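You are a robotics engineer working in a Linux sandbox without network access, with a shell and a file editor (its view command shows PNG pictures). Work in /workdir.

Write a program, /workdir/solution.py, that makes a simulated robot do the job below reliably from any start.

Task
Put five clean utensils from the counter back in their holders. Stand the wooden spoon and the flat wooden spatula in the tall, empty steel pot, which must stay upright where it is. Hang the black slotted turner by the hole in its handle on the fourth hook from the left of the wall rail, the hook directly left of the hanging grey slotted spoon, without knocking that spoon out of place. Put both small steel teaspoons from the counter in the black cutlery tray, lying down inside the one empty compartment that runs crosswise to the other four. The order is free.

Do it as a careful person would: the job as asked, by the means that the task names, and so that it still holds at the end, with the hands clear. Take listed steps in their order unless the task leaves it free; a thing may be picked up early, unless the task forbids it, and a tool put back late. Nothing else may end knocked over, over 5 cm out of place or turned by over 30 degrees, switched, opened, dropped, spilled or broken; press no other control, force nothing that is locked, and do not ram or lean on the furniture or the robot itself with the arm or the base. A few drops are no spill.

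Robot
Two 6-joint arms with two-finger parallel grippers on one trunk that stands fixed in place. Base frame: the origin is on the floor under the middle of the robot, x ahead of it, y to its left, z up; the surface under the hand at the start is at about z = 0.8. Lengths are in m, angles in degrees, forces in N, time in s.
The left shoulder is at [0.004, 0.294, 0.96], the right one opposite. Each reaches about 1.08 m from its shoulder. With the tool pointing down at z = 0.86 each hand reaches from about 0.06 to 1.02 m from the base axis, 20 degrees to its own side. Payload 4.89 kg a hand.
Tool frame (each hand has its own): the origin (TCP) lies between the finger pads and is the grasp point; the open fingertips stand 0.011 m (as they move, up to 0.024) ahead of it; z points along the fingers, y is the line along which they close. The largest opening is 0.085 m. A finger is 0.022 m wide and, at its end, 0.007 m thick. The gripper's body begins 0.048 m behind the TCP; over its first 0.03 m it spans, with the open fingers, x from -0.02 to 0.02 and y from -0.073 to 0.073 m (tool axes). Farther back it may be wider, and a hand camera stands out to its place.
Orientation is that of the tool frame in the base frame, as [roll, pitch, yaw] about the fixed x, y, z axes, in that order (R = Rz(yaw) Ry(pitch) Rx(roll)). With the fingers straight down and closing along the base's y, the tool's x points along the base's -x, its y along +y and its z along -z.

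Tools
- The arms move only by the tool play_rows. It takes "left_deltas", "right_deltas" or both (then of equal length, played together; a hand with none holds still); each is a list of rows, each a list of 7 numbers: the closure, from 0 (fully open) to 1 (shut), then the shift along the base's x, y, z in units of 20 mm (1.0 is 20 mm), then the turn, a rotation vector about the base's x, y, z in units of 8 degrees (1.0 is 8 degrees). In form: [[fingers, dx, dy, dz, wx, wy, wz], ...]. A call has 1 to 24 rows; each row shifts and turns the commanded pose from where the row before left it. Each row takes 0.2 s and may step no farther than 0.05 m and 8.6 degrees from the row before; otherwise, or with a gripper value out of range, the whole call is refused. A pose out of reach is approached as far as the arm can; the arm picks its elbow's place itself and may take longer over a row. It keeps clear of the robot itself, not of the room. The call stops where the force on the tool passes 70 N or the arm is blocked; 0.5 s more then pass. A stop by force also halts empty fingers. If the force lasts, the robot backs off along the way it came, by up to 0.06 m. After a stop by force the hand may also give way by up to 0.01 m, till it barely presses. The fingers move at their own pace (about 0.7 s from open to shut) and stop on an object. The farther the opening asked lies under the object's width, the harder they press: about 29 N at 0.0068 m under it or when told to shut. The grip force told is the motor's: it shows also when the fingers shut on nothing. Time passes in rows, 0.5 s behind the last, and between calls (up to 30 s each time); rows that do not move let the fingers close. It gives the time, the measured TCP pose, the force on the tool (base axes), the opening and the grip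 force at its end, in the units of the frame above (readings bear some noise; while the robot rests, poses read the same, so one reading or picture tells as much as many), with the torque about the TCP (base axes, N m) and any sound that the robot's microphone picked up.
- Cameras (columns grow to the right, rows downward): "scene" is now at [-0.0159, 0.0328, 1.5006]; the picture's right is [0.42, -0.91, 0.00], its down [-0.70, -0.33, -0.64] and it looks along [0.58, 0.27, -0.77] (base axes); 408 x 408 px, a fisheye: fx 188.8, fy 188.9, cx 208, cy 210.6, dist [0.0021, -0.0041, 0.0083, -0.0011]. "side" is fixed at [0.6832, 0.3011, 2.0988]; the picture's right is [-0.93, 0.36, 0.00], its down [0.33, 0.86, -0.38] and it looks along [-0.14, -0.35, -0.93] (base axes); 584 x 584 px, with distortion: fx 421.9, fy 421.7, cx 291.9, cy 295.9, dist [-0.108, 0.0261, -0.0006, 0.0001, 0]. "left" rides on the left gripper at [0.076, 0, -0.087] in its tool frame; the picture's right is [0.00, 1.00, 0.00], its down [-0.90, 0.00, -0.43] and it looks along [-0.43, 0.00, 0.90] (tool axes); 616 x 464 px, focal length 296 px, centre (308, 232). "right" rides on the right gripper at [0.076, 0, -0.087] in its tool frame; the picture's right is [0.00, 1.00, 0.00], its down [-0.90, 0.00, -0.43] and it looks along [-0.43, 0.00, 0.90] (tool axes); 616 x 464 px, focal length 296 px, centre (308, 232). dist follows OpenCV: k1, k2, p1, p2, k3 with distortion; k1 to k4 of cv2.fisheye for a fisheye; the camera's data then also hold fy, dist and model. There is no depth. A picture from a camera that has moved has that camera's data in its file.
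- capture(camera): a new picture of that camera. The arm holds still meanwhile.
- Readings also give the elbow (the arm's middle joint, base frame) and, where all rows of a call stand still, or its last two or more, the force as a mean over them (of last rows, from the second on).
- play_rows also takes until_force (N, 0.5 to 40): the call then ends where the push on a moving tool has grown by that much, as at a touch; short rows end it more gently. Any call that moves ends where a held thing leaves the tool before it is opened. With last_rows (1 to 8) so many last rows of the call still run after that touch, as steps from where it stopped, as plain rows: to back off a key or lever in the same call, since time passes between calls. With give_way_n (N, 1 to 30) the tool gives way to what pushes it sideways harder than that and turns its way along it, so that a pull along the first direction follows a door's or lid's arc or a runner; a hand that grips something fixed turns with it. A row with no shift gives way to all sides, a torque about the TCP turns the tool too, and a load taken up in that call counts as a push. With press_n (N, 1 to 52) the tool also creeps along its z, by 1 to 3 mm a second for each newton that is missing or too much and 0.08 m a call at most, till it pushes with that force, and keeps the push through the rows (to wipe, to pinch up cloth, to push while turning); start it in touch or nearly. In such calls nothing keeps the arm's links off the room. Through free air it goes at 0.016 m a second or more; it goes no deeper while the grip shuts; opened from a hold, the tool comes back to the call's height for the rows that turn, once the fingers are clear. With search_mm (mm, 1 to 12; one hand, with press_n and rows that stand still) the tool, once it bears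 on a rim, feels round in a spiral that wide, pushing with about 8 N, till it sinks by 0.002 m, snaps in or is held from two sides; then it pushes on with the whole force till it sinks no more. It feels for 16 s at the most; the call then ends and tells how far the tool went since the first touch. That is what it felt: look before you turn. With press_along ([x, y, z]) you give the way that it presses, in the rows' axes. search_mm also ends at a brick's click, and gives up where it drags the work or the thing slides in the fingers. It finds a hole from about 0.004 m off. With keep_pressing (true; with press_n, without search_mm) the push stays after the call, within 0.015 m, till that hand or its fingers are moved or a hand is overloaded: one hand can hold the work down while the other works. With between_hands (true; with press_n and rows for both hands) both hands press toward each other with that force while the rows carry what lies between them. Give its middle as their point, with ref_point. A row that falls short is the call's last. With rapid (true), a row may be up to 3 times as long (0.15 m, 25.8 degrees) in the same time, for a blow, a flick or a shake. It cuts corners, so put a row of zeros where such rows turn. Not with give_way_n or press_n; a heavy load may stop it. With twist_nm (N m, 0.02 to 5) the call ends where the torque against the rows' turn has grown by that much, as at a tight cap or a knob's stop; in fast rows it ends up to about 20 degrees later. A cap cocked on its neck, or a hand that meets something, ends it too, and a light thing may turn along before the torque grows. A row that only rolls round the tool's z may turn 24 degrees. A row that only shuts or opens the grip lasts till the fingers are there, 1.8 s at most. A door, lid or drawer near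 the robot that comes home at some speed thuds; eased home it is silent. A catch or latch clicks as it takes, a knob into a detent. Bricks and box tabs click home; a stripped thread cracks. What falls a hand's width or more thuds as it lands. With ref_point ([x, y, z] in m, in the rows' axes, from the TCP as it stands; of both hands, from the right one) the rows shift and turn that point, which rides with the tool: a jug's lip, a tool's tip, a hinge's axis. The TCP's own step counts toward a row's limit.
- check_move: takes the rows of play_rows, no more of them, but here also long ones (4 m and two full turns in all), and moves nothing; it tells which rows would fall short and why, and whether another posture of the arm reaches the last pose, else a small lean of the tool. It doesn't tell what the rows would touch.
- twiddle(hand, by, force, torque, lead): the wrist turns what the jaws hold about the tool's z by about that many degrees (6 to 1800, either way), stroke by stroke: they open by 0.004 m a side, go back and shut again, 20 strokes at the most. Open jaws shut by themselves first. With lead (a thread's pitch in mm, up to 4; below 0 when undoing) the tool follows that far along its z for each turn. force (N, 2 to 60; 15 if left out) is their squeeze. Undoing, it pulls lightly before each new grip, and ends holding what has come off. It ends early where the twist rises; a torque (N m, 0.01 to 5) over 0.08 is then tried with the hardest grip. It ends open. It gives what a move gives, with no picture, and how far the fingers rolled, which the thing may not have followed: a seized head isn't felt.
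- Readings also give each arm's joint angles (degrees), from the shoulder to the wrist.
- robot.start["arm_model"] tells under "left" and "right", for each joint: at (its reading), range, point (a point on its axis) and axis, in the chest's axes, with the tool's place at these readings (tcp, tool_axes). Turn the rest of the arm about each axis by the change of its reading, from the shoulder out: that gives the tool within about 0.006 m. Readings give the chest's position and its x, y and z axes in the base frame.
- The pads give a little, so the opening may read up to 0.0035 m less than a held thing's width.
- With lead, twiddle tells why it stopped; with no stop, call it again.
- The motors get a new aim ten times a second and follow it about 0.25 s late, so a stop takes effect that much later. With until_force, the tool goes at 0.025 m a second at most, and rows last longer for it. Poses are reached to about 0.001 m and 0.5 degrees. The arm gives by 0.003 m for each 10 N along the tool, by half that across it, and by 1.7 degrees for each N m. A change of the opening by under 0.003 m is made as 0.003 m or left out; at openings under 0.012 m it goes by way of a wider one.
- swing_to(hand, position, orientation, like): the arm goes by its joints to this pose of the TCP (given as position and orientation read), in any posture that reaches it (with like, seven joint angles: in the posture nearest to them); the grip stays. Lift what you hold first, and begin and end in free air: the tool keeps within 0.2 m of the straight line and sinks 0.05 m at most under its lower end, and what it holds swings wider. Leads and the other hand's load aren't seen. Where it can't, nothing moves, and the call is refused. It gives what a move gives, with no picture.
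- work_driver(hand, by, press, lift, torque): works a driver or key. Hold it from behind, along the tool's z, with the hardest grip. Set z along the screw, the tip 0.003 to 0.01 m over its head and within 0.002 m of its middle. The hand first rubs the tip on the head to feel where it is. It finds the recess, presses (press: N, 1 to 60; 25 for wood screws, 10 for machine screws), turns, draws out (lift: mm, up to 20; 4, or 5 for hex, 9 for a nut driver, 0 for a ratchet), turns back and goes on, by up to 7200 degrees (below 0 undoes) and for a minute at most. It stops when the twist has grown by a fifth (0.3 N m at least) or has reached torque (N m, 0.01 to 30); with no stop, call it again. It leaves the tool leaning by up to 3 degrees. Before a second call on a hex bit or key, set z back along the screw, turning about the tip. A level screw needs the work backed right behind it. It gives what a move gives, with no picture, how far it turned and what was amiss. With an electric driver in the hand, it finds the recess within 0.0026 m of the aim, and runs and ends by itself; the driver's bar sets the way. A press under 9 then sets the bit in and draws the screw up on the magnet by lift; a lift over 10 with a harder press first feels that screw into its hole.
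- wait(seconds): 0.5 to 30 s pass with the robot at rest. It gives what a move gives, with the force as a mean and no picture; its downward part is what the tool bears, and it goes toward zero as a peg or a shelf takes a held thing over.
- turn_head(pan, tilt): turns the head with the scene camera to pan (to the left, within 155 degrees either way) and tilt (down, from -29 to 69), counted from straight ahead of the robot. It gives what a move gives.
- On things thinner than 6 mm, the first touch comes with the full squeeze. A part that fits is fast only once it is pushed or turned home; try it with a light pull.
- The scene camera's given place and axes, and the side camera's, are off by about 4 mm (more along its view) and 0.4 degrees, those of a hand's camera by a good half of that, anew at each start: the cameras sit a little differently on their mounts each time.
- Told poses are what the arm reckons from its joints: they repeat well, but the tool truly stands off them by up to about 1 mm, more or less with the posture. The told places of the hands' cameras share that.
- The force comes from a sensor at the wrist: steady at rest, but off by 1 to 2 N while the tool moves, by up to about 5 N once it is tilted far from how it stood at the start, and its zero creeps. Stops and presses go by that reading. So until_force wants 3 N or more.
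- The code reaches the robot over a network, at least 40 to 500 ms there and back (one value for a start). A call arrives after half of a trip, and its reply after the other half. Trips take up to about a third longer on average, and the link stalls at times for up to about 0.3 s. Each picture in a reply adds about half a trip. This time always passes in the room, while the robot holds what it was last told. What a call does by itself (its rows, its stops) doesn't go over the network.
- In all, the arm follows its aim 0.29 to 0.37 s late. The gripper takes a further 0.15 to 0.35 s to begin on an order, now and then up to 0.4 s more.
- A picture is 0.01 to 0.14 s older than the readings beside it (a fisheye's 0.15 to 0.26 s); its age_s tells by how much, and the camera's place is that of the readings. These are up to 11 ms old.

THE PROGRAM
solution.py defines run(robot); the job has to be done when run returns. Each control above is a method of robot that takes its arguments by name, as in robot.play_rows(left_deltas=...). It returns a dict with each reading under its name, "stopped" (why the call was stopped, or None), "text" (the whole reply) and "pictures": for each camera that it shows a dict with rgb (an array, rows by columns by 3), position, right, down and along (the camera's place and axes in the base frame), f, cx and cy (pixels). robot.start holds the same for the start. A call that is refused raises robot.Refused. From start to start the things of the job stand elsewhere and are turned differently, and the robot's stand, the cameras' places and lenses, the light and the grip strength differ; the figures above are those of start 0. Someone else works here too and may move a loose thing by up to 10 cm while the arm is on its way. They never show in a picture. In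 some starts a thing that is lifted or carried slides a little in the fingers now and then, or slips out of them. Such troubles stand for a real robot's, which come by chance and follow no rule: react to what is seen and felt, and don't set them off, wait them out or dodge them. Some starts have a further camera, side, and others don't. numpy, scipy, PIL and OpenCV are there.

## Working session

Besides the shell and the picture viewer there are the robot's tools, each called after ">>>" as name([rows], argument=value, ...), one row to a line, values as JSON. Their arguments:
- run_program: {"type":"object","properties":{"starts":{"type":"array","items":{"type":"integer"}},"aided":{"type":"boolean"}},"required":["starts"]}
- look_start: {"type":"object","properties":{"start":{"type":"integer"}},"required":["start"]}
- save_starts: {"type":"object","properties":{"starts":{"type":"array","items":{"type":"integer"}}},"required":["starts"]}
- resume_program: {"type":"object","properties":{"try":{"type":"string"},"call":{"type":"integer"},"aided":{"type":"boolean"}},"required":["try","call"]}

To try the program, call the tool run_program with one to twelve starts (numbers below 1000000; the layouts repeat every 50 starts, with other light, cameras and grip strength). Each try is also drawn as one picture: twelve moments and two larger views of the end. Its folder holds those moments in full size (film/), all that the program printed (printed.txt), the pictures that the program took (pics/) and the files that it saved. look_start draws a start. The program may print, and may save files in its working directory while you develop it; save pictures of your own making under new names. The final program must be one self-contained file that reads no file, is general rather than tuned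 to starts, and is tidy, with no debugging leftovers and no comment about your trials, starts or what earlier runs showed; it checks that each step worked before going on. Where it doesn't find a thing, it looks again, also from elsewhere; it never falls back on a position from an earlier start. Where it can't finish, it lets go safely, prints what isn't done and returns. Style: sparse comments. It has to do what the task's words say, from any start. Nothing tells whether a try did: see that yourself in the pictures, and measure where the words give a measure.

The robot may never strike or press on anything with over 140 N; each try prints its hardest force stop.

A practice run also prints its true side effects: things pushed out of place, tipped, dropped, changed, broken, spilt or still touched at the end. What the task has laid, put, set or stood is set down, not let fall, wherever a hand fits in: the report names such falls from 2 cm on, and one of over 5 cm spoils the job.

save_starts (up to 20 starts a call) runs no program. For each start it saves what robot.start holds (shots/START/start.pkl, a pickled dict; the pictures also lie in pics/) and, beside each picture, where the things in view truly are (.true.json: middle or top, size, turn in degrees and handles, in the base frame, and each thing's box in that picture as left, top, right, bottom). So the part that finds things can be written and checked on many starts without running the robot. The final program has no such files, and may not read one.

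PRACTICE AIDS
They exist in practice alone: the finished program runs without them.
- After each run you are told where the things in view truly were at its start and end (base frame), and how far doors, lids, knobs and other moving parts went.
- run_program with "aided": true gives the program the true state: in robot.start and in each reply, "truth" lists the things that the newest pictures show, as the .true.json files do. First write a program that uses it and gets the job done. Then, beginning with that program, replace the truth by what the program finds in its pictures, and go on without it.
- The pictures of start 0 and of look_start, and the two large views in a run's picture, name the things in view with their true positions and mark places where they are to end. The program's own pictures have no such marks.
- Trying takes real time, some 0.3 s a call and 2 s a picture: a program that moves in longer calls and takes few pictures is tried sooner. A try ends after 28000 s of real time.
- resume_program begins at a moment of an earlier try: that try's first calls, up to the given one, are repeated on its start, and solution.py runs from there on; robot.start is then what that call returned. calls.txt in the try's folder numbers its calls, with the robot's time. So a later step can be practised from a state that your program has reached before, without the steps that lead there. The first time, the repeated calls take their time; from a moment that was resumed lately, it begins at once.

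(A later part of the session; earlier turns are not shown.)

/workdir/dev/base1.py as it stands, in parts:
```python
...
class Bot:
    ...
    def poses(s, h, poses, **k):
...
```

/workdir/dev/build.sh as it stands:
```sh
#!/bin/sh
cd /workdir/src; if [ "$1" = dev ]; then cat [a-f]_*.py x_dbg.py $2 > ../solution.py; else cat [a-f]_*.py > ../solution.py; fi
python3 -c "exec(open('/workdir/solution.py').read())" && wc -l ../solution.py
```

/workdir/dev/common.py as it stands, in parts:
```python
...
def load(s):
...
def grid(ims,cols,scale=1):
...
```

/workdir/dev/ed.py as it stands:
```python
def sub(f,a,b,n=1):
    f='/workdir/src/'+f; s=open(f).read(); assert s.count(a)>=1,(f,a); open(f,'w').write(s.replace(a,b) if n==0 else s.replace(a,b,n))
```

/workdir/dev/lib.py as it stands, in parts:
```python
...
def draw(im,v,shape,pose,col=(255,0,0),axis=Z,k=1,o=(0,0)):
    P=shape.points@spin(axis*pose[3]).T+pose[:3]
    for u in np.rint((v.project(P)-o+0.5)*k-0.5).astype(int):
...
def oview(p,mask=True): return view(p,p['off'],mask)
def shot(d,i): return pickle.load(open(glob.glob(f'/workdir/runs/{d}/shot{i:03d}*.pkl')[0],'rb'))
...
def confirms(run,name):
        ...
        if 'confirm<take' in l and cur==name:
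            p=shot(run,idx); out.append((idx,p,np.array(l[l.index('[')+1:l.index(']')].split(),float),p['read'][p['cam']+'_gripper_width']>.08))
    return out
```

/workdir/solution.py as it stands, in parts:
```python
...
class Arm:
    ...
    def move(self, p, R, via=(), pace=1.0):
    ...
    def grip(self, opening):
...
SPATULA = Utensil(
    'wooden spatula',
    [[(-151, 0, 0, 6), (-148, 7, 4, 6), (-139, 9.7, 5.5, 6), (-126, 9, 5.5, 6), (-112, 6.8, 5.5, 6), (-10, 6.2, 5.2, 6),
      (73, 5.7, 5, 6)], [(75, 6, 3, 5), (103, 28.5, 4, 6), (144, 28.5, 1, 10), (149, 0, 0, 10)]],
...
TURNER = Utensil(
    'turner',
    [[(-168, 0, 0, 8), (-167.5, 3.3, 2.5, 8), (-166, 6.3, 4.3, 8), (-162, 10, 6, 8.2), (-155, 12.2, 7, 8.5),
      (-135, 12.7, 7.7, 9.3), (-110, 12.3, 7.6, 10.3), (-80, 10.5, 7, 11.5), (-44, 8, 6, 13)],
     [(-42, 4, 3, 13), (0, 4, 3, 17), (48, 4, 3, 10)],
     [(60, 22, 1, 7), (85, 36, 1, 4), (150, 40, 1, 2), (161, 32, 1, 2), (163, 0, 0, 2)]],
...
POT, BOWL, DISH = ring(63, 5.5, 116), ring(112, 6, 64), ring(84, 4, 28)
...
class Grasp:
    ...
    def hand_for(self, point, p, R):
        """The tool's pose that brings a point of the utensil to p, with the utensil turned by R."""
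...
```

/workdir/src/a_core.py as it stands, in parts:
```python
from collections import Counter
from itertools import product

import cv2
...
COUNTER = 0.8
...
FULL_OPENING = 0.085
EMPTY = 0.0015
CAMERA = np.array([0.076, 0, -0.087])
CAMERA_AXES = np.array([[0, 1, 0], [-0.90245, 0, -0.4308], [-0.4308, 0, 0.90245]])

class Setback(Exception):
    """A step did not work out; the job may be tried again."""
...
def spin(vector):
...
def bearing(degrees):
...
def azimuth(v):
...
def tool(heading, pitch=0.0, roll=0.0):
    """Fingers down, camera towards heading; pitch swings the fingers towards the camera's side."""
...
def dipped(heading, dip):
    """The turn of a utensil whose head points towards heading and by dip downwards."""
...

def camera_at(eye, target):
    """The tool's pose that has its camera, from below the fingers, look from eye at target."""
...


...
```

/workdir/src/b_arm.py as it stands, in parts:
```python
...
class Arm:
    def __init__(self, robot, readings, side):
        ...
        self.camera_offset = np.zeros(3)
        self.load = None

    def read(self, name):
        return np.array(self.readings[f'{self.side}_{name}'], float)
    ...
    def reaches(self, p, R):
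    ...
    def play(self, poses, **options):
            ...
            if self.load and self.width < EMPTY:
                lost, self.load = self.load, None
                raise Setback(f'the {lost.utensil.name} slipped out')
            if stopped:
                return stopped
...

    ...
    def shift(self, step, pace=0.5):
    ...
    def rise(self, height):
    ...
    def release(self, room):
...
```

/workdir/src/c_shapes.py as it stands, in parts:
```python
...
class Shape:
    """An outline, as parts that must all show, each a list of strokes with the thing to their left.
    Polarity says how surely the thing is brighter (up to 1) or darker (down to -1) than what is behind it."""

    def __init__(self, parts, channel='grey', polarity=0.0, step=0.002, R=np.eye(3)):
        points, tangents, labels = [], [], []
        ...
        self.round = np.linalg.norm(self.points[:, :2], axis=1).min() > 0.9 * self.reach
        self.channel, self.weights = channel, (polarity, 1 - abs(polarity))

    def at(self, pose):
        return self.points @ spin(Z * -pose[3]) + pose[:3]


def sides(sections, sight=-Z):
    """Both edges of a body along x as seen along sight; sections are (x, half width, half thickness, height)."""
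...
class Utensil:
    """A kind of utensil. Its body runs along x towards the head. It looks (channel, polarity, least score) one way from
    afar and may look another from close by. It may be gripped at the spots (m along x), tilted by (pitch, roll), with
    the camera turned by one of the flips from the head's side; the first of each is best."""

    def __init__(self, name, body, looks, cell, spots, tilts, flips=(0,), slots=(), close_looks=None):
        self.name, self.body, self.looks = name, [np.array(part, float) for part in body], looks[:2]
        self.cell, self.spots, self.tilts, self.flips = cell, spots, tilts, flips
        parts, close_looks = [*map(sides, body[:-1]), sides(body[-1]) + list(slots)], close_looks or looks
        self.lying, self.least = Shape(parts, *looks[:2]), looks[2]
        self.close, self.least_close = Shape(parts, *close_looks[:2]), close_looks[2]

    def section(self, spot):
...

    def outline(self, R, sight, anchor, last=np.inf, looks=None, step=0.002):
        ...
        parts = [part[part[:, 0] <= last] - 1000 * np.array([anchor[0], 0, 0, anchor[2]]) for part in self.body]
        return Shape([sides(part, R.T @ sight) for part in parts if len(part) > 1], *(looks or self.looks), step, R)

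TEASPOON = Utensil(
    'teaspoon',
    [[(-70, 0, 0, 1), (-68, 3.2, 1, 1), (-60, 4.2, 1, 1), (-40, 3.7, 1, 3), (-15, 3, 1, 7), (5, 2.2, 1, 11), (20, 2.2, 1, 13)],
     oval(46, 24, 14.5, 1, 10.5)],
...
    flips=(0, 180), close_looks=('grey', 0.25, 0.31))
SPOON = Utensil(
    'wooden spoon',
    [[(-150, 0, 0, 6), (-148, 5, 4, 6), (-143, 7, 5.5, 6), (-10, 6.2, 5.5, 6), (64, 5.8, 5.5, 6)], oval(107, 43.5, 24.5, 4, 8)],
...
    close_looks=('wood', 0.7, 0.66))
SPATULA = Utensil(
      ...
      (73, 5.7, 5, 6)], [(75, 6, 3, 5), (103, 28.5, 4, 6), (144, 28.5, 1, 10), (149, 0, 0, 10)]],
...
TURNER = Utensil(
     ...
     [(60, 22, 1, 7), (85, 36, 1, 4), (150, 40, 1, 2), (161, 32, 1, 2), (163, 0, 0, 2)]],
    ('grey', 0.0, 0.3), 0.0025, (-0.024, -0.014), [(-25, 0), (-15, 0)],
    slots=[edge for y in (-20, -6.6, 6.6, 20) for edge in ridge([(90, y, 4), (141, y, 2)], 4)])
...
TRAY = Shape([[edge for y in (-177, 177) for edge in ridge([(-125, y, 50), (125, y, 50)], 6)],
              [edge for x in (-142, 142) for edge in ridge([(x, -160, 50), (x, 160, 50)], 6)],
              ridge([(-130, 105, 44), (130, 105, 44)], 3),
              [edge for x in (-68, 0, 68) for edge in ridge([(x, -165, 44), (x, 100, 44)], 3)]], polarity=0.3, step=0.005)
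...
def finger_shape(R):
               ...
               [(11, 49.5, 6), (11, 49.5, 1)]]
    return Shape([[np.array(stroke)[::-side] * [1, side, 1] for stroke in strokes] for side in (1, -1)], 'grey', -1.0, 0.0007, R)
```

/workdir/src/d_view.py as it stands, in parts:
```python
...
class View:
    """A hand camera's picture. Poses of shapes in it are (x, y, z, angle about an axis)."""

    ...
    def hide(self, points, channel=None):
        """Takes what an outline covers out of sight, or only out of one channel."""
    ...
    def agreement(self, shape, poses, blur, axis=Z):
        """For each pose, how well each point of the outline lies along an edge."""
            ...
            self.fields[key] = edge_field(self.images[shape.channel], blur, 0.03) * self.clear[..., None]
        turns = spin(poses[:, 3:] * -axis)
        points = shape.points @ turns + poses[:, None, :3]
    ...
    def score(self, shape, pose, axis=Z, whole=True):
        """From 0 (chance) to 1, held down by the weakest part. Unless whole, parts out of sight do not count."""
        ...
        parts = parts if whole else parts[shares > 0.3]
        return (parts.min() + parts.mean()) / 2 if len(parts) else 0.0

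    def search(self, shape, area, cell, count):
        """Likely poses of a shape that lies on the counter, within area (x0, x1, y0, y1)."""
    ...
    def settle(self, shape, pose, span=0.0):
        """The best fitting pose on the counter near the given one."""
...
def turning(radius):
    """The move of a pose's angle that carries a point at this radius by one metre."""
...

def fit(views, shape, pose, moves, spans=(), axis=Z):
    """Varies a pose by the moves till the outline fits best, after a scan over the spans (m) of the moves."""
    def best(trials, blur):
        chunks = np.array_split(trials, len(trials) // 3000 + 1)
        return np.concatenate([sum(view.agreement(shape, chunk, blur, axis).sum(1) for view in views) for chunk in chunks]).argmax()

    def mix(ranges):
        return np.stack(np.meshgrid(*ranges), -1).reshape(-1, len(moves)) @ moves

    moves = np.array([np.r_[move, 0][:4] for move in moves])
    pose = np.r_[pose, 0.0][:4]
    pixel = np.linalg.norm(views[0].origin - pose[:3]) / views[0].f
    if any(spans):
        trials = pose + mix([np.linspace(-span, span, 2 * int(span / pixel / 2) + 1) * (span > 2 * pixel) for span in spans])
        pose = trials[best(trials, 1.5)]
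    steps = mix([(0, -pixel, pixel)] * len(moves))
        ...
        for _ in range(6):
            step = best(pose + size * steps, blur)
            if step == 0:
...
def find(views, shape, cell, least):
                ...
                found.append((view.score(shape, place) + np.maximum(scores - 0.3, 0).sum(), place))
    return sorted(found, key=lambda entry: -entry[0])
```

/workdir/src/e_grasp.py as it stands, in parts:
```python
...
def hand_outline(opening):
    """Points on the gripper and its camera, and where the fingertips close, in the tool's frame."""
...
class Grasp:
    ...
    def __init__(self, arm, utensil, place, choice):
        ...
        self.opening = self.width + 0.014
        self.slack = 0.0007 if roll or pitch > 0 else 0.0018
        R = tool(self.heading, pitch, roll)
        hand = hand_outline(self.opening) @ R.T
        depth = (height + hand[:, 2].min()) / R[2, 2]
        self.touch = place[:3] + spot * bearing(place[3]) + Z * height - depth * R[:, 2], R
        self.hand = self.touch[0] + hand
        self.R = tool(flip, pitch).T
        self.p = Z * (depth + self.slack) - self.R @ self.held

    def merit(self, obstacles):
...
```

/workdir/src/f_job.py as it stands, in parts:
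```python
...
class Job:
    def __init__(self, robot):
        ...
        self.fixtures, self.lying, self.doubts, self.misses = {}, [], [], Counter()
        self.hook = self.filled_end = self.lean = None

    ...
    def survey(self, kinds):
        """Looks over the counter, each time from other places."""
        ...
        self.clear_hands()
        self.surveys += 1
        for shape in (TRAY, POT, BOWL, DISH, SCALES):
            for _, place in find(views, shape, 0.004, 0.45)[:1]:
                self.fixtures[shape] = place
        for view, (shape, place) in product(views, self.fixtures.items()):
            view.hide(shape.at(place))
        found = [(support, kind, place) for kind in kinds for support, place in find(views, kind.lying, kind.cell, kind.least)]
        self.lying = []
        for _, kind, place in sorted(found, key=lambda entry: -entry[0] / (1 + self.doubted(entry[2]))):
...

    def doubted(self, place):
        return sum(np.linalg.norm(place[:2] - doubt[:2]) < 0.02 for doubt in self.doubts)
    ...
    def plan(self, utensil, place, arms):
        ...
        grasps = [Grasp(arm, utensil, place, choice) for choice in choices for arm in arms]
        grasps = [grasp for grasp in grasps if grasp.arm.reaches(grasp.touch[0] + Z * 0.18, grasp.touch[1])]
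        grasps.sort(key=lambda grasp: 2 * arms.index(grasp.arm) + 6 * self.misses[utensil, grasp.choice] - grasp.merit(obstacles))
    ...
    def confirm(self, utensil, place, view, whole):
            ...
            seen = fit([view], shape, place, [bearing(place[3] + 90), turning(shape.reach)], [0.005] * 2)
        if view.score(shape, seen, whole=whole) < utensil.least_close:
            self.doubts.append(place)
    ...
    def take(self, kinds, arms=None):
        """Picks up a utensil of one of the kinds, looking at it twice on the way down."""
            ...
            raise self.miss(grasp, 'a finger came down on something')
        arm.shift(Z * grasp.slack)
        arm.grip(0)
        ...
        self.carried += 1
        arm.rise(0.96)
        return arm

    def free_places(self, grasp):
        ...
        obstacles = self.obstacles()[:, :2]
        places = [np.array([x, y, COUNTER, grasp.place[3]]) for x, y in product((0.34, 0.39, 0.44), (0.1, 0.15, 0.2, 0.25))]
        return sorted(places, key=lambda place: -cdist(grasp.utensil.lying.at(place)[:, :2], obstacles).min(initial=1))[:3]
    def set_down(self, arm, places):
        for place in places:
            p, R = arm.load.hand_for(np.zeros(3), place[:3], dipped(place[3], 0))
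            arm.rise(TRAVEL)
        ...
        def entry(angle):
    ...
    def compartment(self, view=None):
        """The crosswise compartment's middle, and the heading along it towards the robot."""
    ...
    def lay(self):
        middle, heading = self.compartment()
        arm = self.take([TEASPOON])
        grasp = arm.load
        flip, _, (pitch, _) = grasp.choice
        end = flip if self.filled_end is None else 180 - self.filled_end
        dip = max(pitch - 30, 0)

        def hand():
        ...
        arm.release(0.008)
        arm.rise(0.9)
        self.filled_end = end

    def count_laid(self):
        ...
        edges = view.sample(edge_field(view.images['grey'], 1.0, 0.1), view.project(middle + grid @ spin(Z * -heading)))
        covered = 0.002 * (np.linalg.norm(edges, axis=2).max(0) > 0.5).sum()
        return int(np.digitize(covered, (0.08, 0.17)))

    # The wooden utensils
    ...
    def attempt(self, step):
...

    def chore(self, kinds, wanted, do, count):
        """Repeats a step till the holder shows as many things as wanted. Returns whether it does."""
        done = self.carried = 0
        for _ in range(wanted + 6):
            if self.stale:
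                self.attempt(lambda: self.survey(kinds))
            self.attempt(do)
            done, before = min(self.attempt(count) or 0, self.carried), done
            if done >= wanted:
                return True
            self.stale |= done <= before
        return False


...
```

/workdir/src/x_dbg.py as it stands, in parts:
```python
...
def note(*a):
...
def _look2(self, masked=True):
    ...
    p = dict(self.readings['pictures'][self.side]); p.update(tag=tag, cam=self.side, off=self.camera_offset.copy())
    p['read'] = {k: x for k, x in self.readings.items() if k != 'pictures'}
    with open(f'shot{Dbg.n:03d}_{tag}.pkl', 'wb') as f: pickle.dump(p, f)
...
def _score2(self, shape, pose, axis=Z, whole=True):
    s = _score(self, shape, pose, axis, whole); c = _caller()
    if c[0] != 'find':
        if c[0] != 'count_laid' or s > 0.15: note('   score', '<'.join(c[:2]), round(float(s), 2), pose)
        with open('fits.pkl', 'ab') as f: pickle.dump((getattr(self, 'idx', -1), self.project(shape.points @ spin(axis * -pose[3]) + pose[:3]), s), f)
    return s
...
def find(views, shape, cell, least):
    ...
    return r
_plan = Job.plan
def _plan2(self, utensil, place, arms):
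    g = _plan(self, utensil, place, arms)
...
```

```bash
cd /workdir/dev; cp -r ../src /workdir/dev/src_v19; python - <<'E'
from ed import sub
sub('a_core.py','''def camera_at(''','''def turn_of(poses, axis=Z):
    """The turns of poses (x, y, z, angle about the axis, dip)."""
    return spin(poses[..., 3:4] * axis) @ spin(poses[..., 4:5] * Y)


def camera_at(''')
# arm
sub('b_arm.py','''        self.load = None

    def read''','''        self.load = self.lost = None

    def read''')
sub('b_arm.py','''                lost, self.load = self.load, None
                raise Setback(f'the {lost.utensil.name} slipped out')
''','''                self.lost = self.load.utensil, self.load.pose(np.zeros(3))[0]
                self.release(0.014)
                raise Setback(f'the {self.lost[0].name} slipped out')
''')
# shapes
sub('c_shapes.py','''    Polarity says how surely the thing is brighter (up to 1) or darker (down to -1) than what is behind it."""

    def __init__(self, parts, channel='grey', polarity=0.0, step=0.002, R=np.eye(3)):''','''    Polarity says how surely the thing is brighter (up to 1) or darker (down to -1) than what is behind it,
    strictness how much its weakest part counts."""

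    def __init__(self, parts, channel='grey', polarity=0.0, strictness=0.5, step=0.002, R=np.eye(3)):''')
sub('c_shapes.py',"self.channel, self.weights = channel, (polarity, 1 - abs(polarity))","self.channel, self.weights, self.strictness = channel, (polarity, 1 - abs(polarity)), strictness")
sub('c_shapes.py',"return self.points @ spin(Z * -pose[3]) + pose[:3]","return self.points @ turn_of(pose).T + pose[:3]")
sub('c_shapes.py','''    """A kind of utensil. Its body runs along x towards the head. It looks (channel, polarity, least score) one way from
    afar and may look another from close by. It may be gripped at the spots (m along x), tilted by (pitch, roll), with
    the camera turned by one of the flips from the head's side; the first of each is best."""

    def __init__(self, name, body, looks, cell, spots, tilts, flips=(0,), slots=(), close_looks=None):
        self.name, self.body, self.looks = name, [np.array(part, float) for part in body], looks[:2]
        self.cell, self.spots, self.tilts, self.flips = cell, spots, tilts, flips
        parts, close_looks = [*map(sides, body[:-1]), sides(body[-1]) + list(slots)], close_looks or looks
        self.lying, self.least = Shape(parts, *looks[:2]), looks[2]
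        self.close, self.least_close = Shape(parts, *close_looks[:2]), close_looks[2]
''','''    """A kind of utensil. Its body runs along x towards the head. It may look one way from afar and another from close
    by, and needs the least scores from afar, from above and from between the fingers. It may be gripped at the spots
    (m along x), tilted by (pitch, roll), with the camera turned by one of the flips from the head's side; the first of
    each is best."""

    def __init__(self, name, body, looks, least, cell, spots, tilts, flips=(0,), slots=(), close_looks=None):
        self.name, self.body, self.looks = name, [np.array(part, float) for part in body], looks
        self.least, self.cell, self.spots, self.tilts, self.flips = least, cell, spots, tilts, flips
        parts = [*map(sides, body[:-1]), sides(body[-1]) + list(slots)]
        self.lying, self.close = Shape(parts, *looks), Shape(parts, *(close_looks or looks))
''')
sub('c_shapes.py',"*(looks or self.looks), step, R)","*(looks or self.looks), step=step, R=R)")
sub('c_shapes.py','''    ('steel', 0.6, 0.4), 0.0015, (-0.01, -0.019, 0.0), list(product((0, 15, 30, 45), (0, 6, -6, 12, -12))),
    flips=(0, 180), close_looks=('grey', 0.25, 0.31))''','''    ('steel', 0.6), (0.4, 0.37, 0.2), 0.0015, (-0.01, -0.019, 0.0, -0.035, -0.05),
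    list(product((0, 15, 30, 45), (0, 6, -6, 12, -12))), flips=(0, 180), close_looks=('grey', 0.25, 0.0))''')
sub('c_shapes.py','''    ('wood', 0.7, 0.55), 0.003, (-0.055, -0.035, -0.075, -0.095, 0.045), [(0, 0), (0, 10), (0, -10)],
    close_looks=('wood', 0.7, 0.66))''','''    ('wood', 0.7), (0.55, 0.62, 0.55), 0.003, (-0.055, -0.035, -0.075, -0.095, 0.045), [(0, 0), (0, 10), (0, -10)])''')
sub('c_shapes.py',"""('wood', 0.7, 0.55), 0.003, SPOON.spots, SPOON.tilts, close_looks=('wood', 0.7, 0.66))""","""SPOON.looks, SPOON.least, SPOON.cell, SPOON.spots, SPOON.tilts)""")
sub('c_shapes.py',"('grey', 0.0, 0.3), 0.0025,","('grey', 0.0), (0.3, 0.3, 0.25), 0.0025,")
sub('c_shapes.py',"""    return Shape([[np.array(stroke)[::-side] * [1, side, 1] for stroke in strokes] for side in (1, -1)], 'grey', -1.0, 0.0007, R)""","""    pads = [[np.array(stroke)[::-side] * [1, side, 1] for stroke in strokes] for side in (1, -1)]
    return Shape(pads, 'grey', -1.0, step=0.0007, R=R)""")
# view
sub('d_view.py','Poses of shapes in it are (x, y, z, angle about an axis).','Poses of shapes in it are (x, y, z, angle about an axis, dip).')
sub('d_view.py',"turns = spin(poses[:, 3:] * -axis)","turns = turn_of(poses, axis).swapaxes(1, 2)")
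sub('d_view.py',"points @ spin(axis * -pose[3]) + pose[:3]","points @ turn_of(pose, axis).T + pose[:3]")
sub('d_view.py',"return (parts.min() + parts.mean()) / 2 if len(parts) else 0.0","return parts.mean() + shape.strictness * (parts.min() - parts.mean()) if len(parts) else 0.0")
sub('d_view.py','''def fit(views, shape, pose, moves, spans=(), axis=Z):
    """Varies a pose by the moves till the outline fits best, after a scan over the spans (m) of the moves."""
    def best(trials, blur):
        chunks = np.array_split(trials, len(trials) // 3000 + 1)
        return np.concatenate([sum(view.agreement(shape, chunk, blur, axis).sum(1) for view in views) for chunk in chunks]).argmax()

    def mix(ranges):
        return np.stack(np.meshgrid(*ranges), -1).reshape(-1, len(moves)) @ moves

    moves = np.array([np.r_[move, 0][:4] for move in moves])
    pose = np.r_[pose, 0.0][:4]
''','''def best_trial(views, shape, trials, blur, axis=Z):
    chunks = np.array_split(trials, len(trials) // 3000 + 1)
    return np.concatenate([sum(view.agreement(shape, chunk, blur, axis).sum(1) for view in views) for chunk in chunks]).argmax()


def fit(views, shape, pose, moves, spans=(), axis=Z):
    """Varies a pose by the moves till the outline fits best, after a scan over the spans (m) of the moves."""
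    def mix(ranges):
        return np.stack(np.meshgrid(*ranges), -1).reshape(-1, len(moves)) @ moves

    moves = np.array([np.r_[move, 0, 0][:5] for move in moves])
    pose = np.r_[pose, 0.0, 0.0][:5]
''')
sub('d_view.py',"pose = trials[best(trials, 1.5)]","pose = trials[best_trial(views, shape, trials, 1.5, axis)]")
sub('d_view.py',"step = best(pose + size * steps, blur)","step = best_trial(views, shape, pose + size * steps, blur, axis)")
sub('d_view.py','''    return sorted(found, key=lambda entry: -entry[0])
''','''    return sorted(found, key=lambda entry: -entry[0])


def find_raised(views, shape, cell, near):
    """Like find, but near a point and with each end at whatever height the views agree on."""
    found, lifts = [], np.array(list(product(np.arange(0, 0.13, 0.004), repeat=2))).T
    moves = [X, Y, Z, turning(shape.reach), (0, *turning(shape.reach))]
    for view in views:
        for place in view.search(shape, np.repeat(near[:2], 2) + (-0.12, 0.12, -0.12, 0.12), cell, 5):
            ends = place[:3] + np.outer((-shape.reach, shape.reach), bearing(place[3]))
            tail, head = (end + np.outer(lift, view.origin - end) / (view.origin[2] - COUNTER) for end, lift in zip(ends, lifts))
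            x, y, z = (head - tail).T
            trials = np.column_stack([(tail + head) / 2, azimuth((x, y)), azimuth((np.hypot(x, y), -z))])
            place = fit(views, shape, trials[best_trial(views, shape, trials, 1.5)], moves)
            scores = np.array([other.score(shape, other.settle(shape, place)) for other in views])
            found.append((scores.max() + np.maximum(scores - 0.3, 0).sum(), place))
    return sorted(found, key=lambda entry: -entry[0])
''')
# grasp
sub('e_grasp.py','''        self.slack = 0.0007 if roll or pitch > 0 else 0.0018
        R = tool(self.heading, pitch, roll)
        hand = hand_outline(self.opening) @ R.T
        depth = (height + hand[:, 2].min()) / R[2, 2]
        self.touch = place[:3] + spot * bearing(place[3]) + Z * height - depth * R[:, 2], R
        self.hand = self.touch[0] + hand
        self.R = tool(flip, pitch).T
        self.p = Z * (depth + self.slack) - self.R @ self.held
''','''        frame, R = turn_of(place), tool(flip, pitch, roll)
        hand = hand_outline(self.opening) @ R.T
        depth = (height + hand[:, 2].min()) / R[2, 2]
        self.touch = place[:3] + frame @ (self.held - depth * R[:, 2]), frame @ R
        self.hand = self.touch[0] + hand @ frame.T
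        self.R = tool(flip, pitch).T
        self.p = Z * (depth + SLACK) - self.R @ self.held

    def possible(self):
        p, R = self.touch
        height = self.place[2] + turn_of(self.place)[2] @ self.held - COUNTER
        return height > 0.005 and R[2, 2] < -0.64 and self.arm.reaches(p + Z * 0.18, R)
''')
sub('a_core.py','EMPTY = 0.0015\n','EMPTY = 0.0015\nSLACK = 0.0008\n')
# job
sub('f_job.py',"grasps = [grasp for grasp in grasps if grasp.arm.reaches(grasp.touch[0] + Z * 0.18, grasp.touch[1])]","grasps = [grasp for grasp in grasps if grasp.possible()]")
sub('f_job.py',"< utensil.least_close:","< utensil.least[1 if whole else 2]:")
sub('f_job.py',"arm.shift(Z * grasp.slack)","arm.shift(Z * SLACK)")
sub('f_job.py',"        arm.rise(0.96)\n","        arm.rise(p[2] + 0.135)\n")
sub('f_job.py',"np.array([x, y, COUNTER, grasp.place[3]])","np.array([x, y, COUNTER, grasp.place[3], 0])")
sub('f_job.py',"place[:3], dipped(place[3], 0))","place[:3], turn_of(place))")
sub('f_job.py','''        for view, (shape, place) in product(views, self.fixtures.items()):
            view.hide(shape.at(place))
        found = [(support, kind, place) for kind in kinds for support, place in find(views, kind.lying, kind.cell, kind.least)]
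''','''        found = [entry for arm in self.arms if arm.lost and arm.lost[0] in kinds for entry in self.propped(views, *arm.lost)]
        for view, (shape, place) in product(views, self.fixtures.items()):
            view.hide(shape.at(place))
        found += [(support, kind, place) for kind in kinds for support, place in find(views, kind.lying, kind.cell, kind.least[0])]
''')
sub('f_job.py','''    def doubted(self, place):''','''    def propped(self, views, utensil, near):
        """Finds a utensil that fell near a point and has come to rest on something, but not down in the tray."""
        for support, place in find_raised(views, utensil.lying, utensil.cell, near):
            outline = utensil.lying.at(place)
            stowed = TRAY in self.fixtures and (abs((outline - self.fixtures[TRAY][:3]) @ turn_of(self.fixtures[TRAY])) < (0.145, 0.18, 0.045)).all()
            if not stowed:
                raised = place[2] + utensil.lying.reach * abs(turn_of(place)[2, 0]) > COUNTER + 0.011
                return [(support, utensil, place)] * int(raised and support > 1.2)
        return []

    def doubted(self, place):''')
sub('f_job.py','''        arm.rise(0.9)
        self.filled_end = end
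''','''        arm.rise(0.9)
''')
sub('f_job.py','''        covered = 0.002 * (np.linalg.norm(edges, axis=2).max(0) > 0.5).sum()
        return int(np.digitize(covered, (0.08, 0.17)))
''','''        covered = grid[0, np.linalg.norm(edges, axis=2).max(0) > 0.5, 0]
        count = int(np.digitize(0.002 * len(covered), (0.08, 0.17)))
        self.filled_end = 180 * (covered.mean() < 0) if count else None
        return count
''')
sub('f_job.py','''    def chore(self, kinds, wanted, do, count):
        """Repeats a step till the holder shows as many things as wanted. Returns whether it does."""
        done = self.carried = 0
        for _ in range(wanted + 6):
            if self.stale:
                self.attempt(lambda: self.survey(kinds))
            self.attempt(do)
            done, before = min(self.attempt(count) or 0, self.carried), done
            if done >= wanted:
                return True
            self.stale |= done <= before
        return False
''','''    def refresh(self, kinds):
        """Surveys the counter if things may have moved. Returns whether it did."""
        stale = self.stale
        if stale:
            self.attempt(lambda: self.survey(kinds))
        return stale

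    def chore(self, kinds, wanted, do, count):
        """Repeats a step till the holder shows as many things as wanted. Returns whether it does."""
        done = self.carried = 0
        for _ in range(wanted + 6):
            self.refresh(kinds)
            self.attempt(do)
            refreshed = self.refresh(kinds)
            propped = sum(place[2] != COUNTER for _, place in self.lying)
            done, before = min(self.attempt(count) or 0, self.carried - propped), done
            if done >= wanted:
                return True
            self.stale |= done <= before and not refreshed
        return False
''')
sub('x_dbg.py',"shape.points @ spin(axis * -pose[3]) + pose[:3]","shape.points @ turn_of(pose, axis).T + pose[:3]")
sub('x_dbg.py',"    if c[0] != 'find':","    if c[0] not in ('find', 'find_raised'):")
sub('x_dbg.py',"_plan = Job.plan\n","""_raised = find_raised
def find_raised(views, shape, cell, near):
    t = time.process_time(); r = _raised(views, shape, cell, near); u = []
    for s, p in r:
        if all(np.linalg.norm(p[:2] - q[:2]) > 0.02 for _, q in u): u.append((s, p))
    note('raised', near, round(time.process_time() - t, 1), *[f'{s:.2f}@({p[0]:.3f},{p[1]:.3f},{p[2]:.3f},{p[3]:.0f},{p[4]:.0f})' for s, p in u[:5]])
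    return r
_plan = Job.plan
""")
sub('../dev/lib.py',"    P=shape.points@spin(axis*pose[3]).T+pose[:3]","    P=shape.points@turn_of(np.r_[pose,0,0][:5],axis).T+pose[:3]")
sub('../dev/lib.py',"np.array(l[l.index('[')+1:l.index(']')].split(),float),","np.r_[np.array(l[l.index('[')+1:l.index(']')].split(),float),0][:5],")
E
cat > t28.py <<'E'
from lib import *
def show(run,idx,kind,near,crop=True):
    vs=[oview(shot(run,i)) for i in idx]
    for shape in (kind.lying,kind.close):
        t=time.time(); r=find_raised(vs,shape,kind.cell,np.array(near)); u=[]
        for s,p in r:
            if all(np.linalg.norm(p[:3]-q[:3])>.015 for _,q in u): u.append((s,p))
        print(round(time.time()-t,1))
        for s,p in u[:5]: print('  ',round(s,2),p,np.round([v.score(shape,p) for v in vs],2))
if __name__=='__main__':
    print([os.path.basename(f)[4:7] for f in sorted(glob.glob('/workdir/runs/019_start27/shot*survey*'))])
    show('019_start27',range(43,51),TEASPOON,(0.5587,-0.092))
E
python t28.py
```

```text
['002', '003', '004', '005', '006', '007', '013', '014', '015', '016', '017', '018', '043', '044', '045', '046', '047', '048', '049', '050', '053', '054', '055', '056', '057', '058', '059', '060']
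16.6
   2.48 [ 0.529 -0.213  0.81  85.252  0.827] [0.56 0.11 0.56 0.   0.5  0.63 0.4  0.36]
   2.17 [ 0.461 -0.218  0.806 86.981  2.506] [0.57 0.   0.57 0.   0.33 0.55 0.54 0.13]
   1.69 [   0.546   -0.088    0.825 -169.89    31.024] [0.43 0.58 0.42 0.   0.32 0.39 0.42 0.42]
   1.28 [ 0.504 -0.053  0.837 -1.282  9.117] [0.46 0.37 0.32 0.   0.21 0.22 0.13 0.19]
   0.97 [ 0.507 -0.151  0.834 87.772 14.04 ] [ 0.13  0.01 -0.01  0.    0.27  0.23  0.11  0.48]
16.6
   2.49 [   0.557   -0.086    0.831 -171.165   29.425] [0.66 0.6  0.37 0.   0.49 0.52 0.47 0.55]
   2.38 [ 0.529 -0.215  0.81  85.818  1.079] [0.5  0.27 0.68 0.   0.47 0.55 0.35 0.5 ]
   2.23 [ 0.459 -0.222  0.81  85.781 -0.822] [0.53 0.   0.26 0.   0.43 0.52 0.58 0.36]
   1.59 [  0.58   -0.165   0.835 -90.19   12.636] [0.42 0.37 0.4  0.   0.49 0.43 0.43 0.47]
   1.58 [ 0.53  -0.197  0.848 86.392 16.421] [0.46 0.23 0.58 0.   0.41 0.32 0.15 0.03]
```

```bash
cd /workdir/dev; python - <<'E'
from ed import sub
sub('a_core.py','from collections import Counter\n','from collections import Counter\nfrom copy import deepcopy\n')
sub('d_view.py','''def find_raised(views, shape, cell, near):
    """Like find, but near a point and with each end at whatever height the views agree on."""
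''','''def find_new(views, earlier, shape, cell, near):
    """Places near a point, with each end at whatever height, by how much better the views show a shape than earlier ones."""
    def support(views, place):
        return sum(max(view.score(shape, view.settle(shape, place)) - 0.2, 0) for view in views) / len(views)

''')
sub('d_view.py','''            scores = np.array([other.score(shape, other.settle(shape, place)) for other in views])
            found.append((scores.max() + np.maximum(scores - 0.3, 0).sum(), place))
''','''            found.append((support(views, place) - support(earlier, fit(earlier, shape, place, moves)), place))
''')
sub('f_job.py','''        for support, place in find_raised(views, utensil.lying, utensil.cell, near):
            outline = utensil.lying.at(place)
            stowed = TRAY in self.fixtures and (abs((outline - self.fixtures[TRAY][:3]) @ turn_of(self.fixtures[TRAY])) < (0.145, 0.18, 0.045)).all()
            if not stowed:
                raised = place[2] + utensil.lying.reach * abs(turn_of(place)[2, 0]) > COUNTER + 0.011
                return [(support, utensil, place)] * int(raised and support > 1.2)
        return []
''','''        middle, heading = self.compartment()
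        for novelty, place in find_new(views, self.first_views, utensil.close, utensil.cell, near):
            if (abs((utensil.close.at(place) - middle) @ spin(Z * heading)) > (0.137, 0.036, 0.04)).any():
                raised = place[2] + utensil.close.reach * abs(turn_of(place)[2, 0]) > COUNTER + 0.011
                return [(np.inf, utensil, place)] if raised and novelty > 0.12 else []
        return []
''')
sub('f_job.py','but not down in the tray.','but not down in the compartment.')
sub('f_job.py','''        self.surveys += 1
''','''        self.surveys += 1
        self.first_views = self.first_views or deepcopy(views)
''')
sub('f_job.py','self.hook = self.filled_end = self.lean = None','self.hook = self.first_views = self.filled_end = self.lean = None')
sub('x_dbg.py',"""_raised = find_raised
def find_raised(views, shape, cell, near):
    t = time.process_time(); r = _raised(views, shape, cell, near); u = []""","""_raised = find_new
def find_new(views, earlier, shape, cell, near):
    t = time.process_time(); r = _raised(views, earlier, shape, cell, near); u = []""")
sub('x_dbg.py',"('find', 'find_raised')","('find', 'find_new', 'support')")
sub('x_dbg.py',"p['read'] = {","p['truth'] = self.readings.get('truth'); p['read'] = {")
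E
cat > ../src/x_drop.py <<'E'

DROPS = [[(0.135, 0, 180), (0.03, 0.04, 150), (0.16, -0.07, 130), None, (0.12, 0, 0), (0.175, 0, 190), (0.05, 0, 100)],
         [(0.15, 0.01, 170), (0.0, 0.045, 200), (0.40, -0.14, 150), None, (0.145, -0.02, 140), (0.07, 0.035, 160), (0.04, 0, 180)]]
def run(robot):
    job = Job(robot); kinds = [TEASPOON, TURNER, SPATULA, SPOON]
    job.refresh(kinds)
    todo = list(DROPS[int(job.fixtures[POT][1] > 0.25)])
    def do():
        d = todo.pop(0) if todo else None
        if d is None: return job.lay()
        middle, heading = job.compartment()
        arm = job.take([TEASPOON]); g = arm.load
        flip, _, (pitch, _) = g.choice
        p, R = g.hand_for(np.zeros(3), middle + (d[0], d[1], 0.13), dipped(d[2], 0))
        if not arm.reaches(p, R): p, R = g.hand_for(np.zeros(3), middle + (d[0], d[1], 0.13), dipped(d[2] + 180, 0))
        arm.move(p, R, pace=0.7); note('PRINT DROP', d)
        arm.grip(0.012); arm.grip(0.02); arm.grip(0)
    def count():
        n = job.count_laid()
        note('PRINT truth', [(t['centre'], t['yaw'], t['tilt']) for t in job.left.readings.get('truth', []) if t['name'] == 'teaspoon'], 'count', n)
        return 0 if todo else n
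    for _ in range(2):
        ok = job.chore(kinds, 2, do, count)
        if ok or not todo: break
    print(ok)
    job.attempt(job.clear_hands)
E
./build.sh dev; cat ../src/x_drop.py >> ../solution.py; cd ..; python -c "import solution"
```

```text
1088 ../solution.py
```

>>> run_program(starts=[26,30], aided=true)

```text
start 26: the program ran to its end; ended at 830 s after 297 calls; force stops 0; side effects: none; picture: runs/020_start26/film.png
truly, at the start (base frame, m): wooden spoon middle [0.32, 0.07, 0.808], turned -90.0 degrees; oil pot top [0.483, 0.221, 0.804], turned -147.0 degrees; wooden spatula middle [0.24, 0.07, 0.806], turned -90.0 degrees; turner middle [0.54, -0.06, 0.81], turned 180.0 degrees; fourth utensil rail hook top [0.887, -0.107, 1.405], turned -90.0 degrees; teaspoon middle [0.586, 0.068, 0.807], turned -144.0 degrees; cutlery tray top [0.39, -0.142, 0.804], turned 0.0 degrees; teaspoon middle [0.602, -0.296, 0.807], turned -56.0 degrees; slotted spoon middle [0.888, -0.2, 1.247], turned 173.0 degrees
truly, at the end (base frame, m): wooden spoon middle [0.32, 0.07, 0.808], turned -90.0 degrees; oil pot top [0.483, 0.221, 0.804], turned -147.0 degrees; wooden spatula middle [0.24, 0.07, 0.806], turned -90.0 degrees; turner middle [0.54, -0.06, 0.81], turned 180.0 degrees; fourth utensil rail hook top [0.887, -0.107, 1.405], turned -90.0 degrees; teaspoon middle [0.42, -0.082, 0.815], turned -176.0 degrees; cutlery tray top [0.39, -0.144, 0.804], turned 0.0 degrees; teaspoon middle [0.602, -0.296, 0.807], turned -56.0 degrees; slotted spoon middle [0.888, -0.2, 1.247], turned 173.0 degrees; right burner knob middle [0.511, 0.507, 0.858], turned to -0.0 degrees (shut 0.0, open 170.0); fried drumstick middle [0.565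, 0.738, 0.936], turned -90.0 degrees; middle burner knob middle [0.517, 0.67, 0.858], turned to -0.0 degrees (shut 0.0, open 170.0); fried thigh middle [0.616, 0.689, 0.938], turned -90.0 degrees; mesh colander middle [0.609, 0.748, 0.945], turned -90.0 degrees; sponge middle [0.488, -0.495, 0.816]; pan support middle [0.632, 0.461, 0.912], turned -94.0 degrees
truly, parts that move: right burner knob turns from 0 (shut) to 170 (open) degrees: -0 at the start, -0 to -0 on the way, -0 at the end; middle burner knob turns from 0 (shut) to 170 (open) degrees: -0 at the start, -0 to -0 on the way, -0 at the end; socket switch turns from -7 (shut) to 7 (open) degrees: -7 at the start, -7 to -7 on the way, -7 at the end; top right unit drawer slides from 0 (shut) to 595 (open) mm: 0 at the start, 0 to 0 on the way, 0 at the end; kitchen scale tare button slides from 0 (shut) to 2 (open) mm: -0 at the start, -0 to -0 on the way, -0 at the end; second socket switch turns from -7 (shut) to 7 (open) degrees: 7 at the start, 7 to 7 on the way, 7 at the end
Setback: the teaspoon slipped out
Setback: the teaspoon slipped out
Setback: a finger came down on something at the teaspoon
Setback: a finger came down on something at the teaspoon
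Setback: a finger came down on something at the teaspoon
Setback: a finger came down on something at the teaspoon
Setback: a finger came down on something at the teaspoon
Setback: a finger came down on something at the teaspoon
False

start 30: the program ran to its end; ended at 801 s after 284 calls; force stops 0; side effects: none; picture: runs/020_start30/film.png
truly, at the start (base frame, m): wooden spoon middle [0.32, 0.12, 0.808], turned -90.0 degrees; oil pot top [0.587, 0.277, 0.804], turned -164.0 degrees; wooden spatula middle [0.24, 0.12, 0.806], turned -90.0 degrees; turner middle [0.54, -0.01, 0.81], turned -180.0 degrees; fourth utensil rail hook top [0.887, -0.057, 1.405], turned -90.0 degrees; teaspoon middle [0.509, 0.114, 0.807], turned 179.0 degrees; cutlery tray top [0.39, -0.092, 0.804], turned 0.0 degrees; teaspoon middle [0.62, -0.208, 0.807], turned -125.0 degrees; slotted spoon middle [0.888, -0.15, 1.247], turned 173.0 degrees; soup spoon middle [0.505, -0.293, 0.813], turned -96.0 degrees; soup spoon middle [0.479, -0.233, 0.813], turned 84.0 degrees; spoon middle [0.436, -0.293, 0.813], turned -96.0 degrees; cutlery tray middle [0.39, -0.23, 0.825], turned 0.0 degrees; spoon middle [0.412, -0.233, 0.813], turned 84.0 degrees; fork middle [0.369, -0.263, 0.815], turned 89.0 degrees; sponge middle [0.488, -0.445, 0.816]
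truly, at the end (base frame, m): wooden spoon middle [0.32, 0.12, 0.808], turned -90.0 degrees; oil pot top [0.587, 0.277, 0.804], turned -164.0 degrees; wooden spatula middle [0.24, 0.12, 0.806], turned -90.0 degrees; turner middle [0.54, -0.01, 0.81], turned -180.0 degrees; fourth utensil rail hook top [0.887, -0.057, 1.405], turned -90.0 degrees; teaspoon middle [0.805, -0.247, 0.825], turned 150.0 degrees; cutlery tray top [0.39, -0.092, 0.804], turned 0.0 degrees; teaspoon middle [0.355, -0.091, 0.811], turned -175.0 degrees; slotted spoon middle [0.888, -0.15, 1.247], turned 173.0 degrees; right burner knob middle [0.511, 0.557, 0.858], turned to -0.0 degrees (shut 0.0, open 170.0); middle burner knob middle [0.517, 0.72, 0.858], turned to -0.0 degrees (shut 0.0, open 170.0); pan support middle [0.632, 0.511, 0.912], turned -94.0 degrees; fried thigh middle [0.615, 0.748, 0.938], turned -90.0 degrees; fried drumstick middle [0.566, 0.797, 0.936], turned -91.0 degrees; sponge middle [0.488, -0.445, 0.816]; mesh colander middle [0.61, 0.808, 0.945], turned -91.0 degrees
truly, parts that move: right burner knob turns from 0 (shut) to 170 (open) degrees: -0 at the start, -0 to -0 on the way, -0 at the end; middle burner knob turns from 0 (shut) to 170 (open) degrees: -0 at the start, -0 to -0 on the way, -0 at the end; socket switch turns from -7 (shut) to 7 (open) degrees: -7 at the start, -7 to -7 on the way, -7 at the end; second socket switch turns from -7 (shut) to 7 (open) degrees: 7 at the start, 7 to 7 on the way, 7 at the end; kitchen scale tare button slides from 0 (shut) to 2 (open) mm: -0 at the start, -0 to -0 on the way, -0 at the end; top right unit drawer slides from 0 (shut) to 595 (open) mm: 0 at the start, 0 to 0 on the way, 0 at the end
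Setback: the teaspoon slipped out
Setback: the teaspoon slipped out
Setback: the teaspoon slipped out
Setback: the teaspoon is not where it was
Setback: the teaspoon is not where it was
Setback: the teaspoon is not where it was
Setback: the teaspoon is not where it was
False
```

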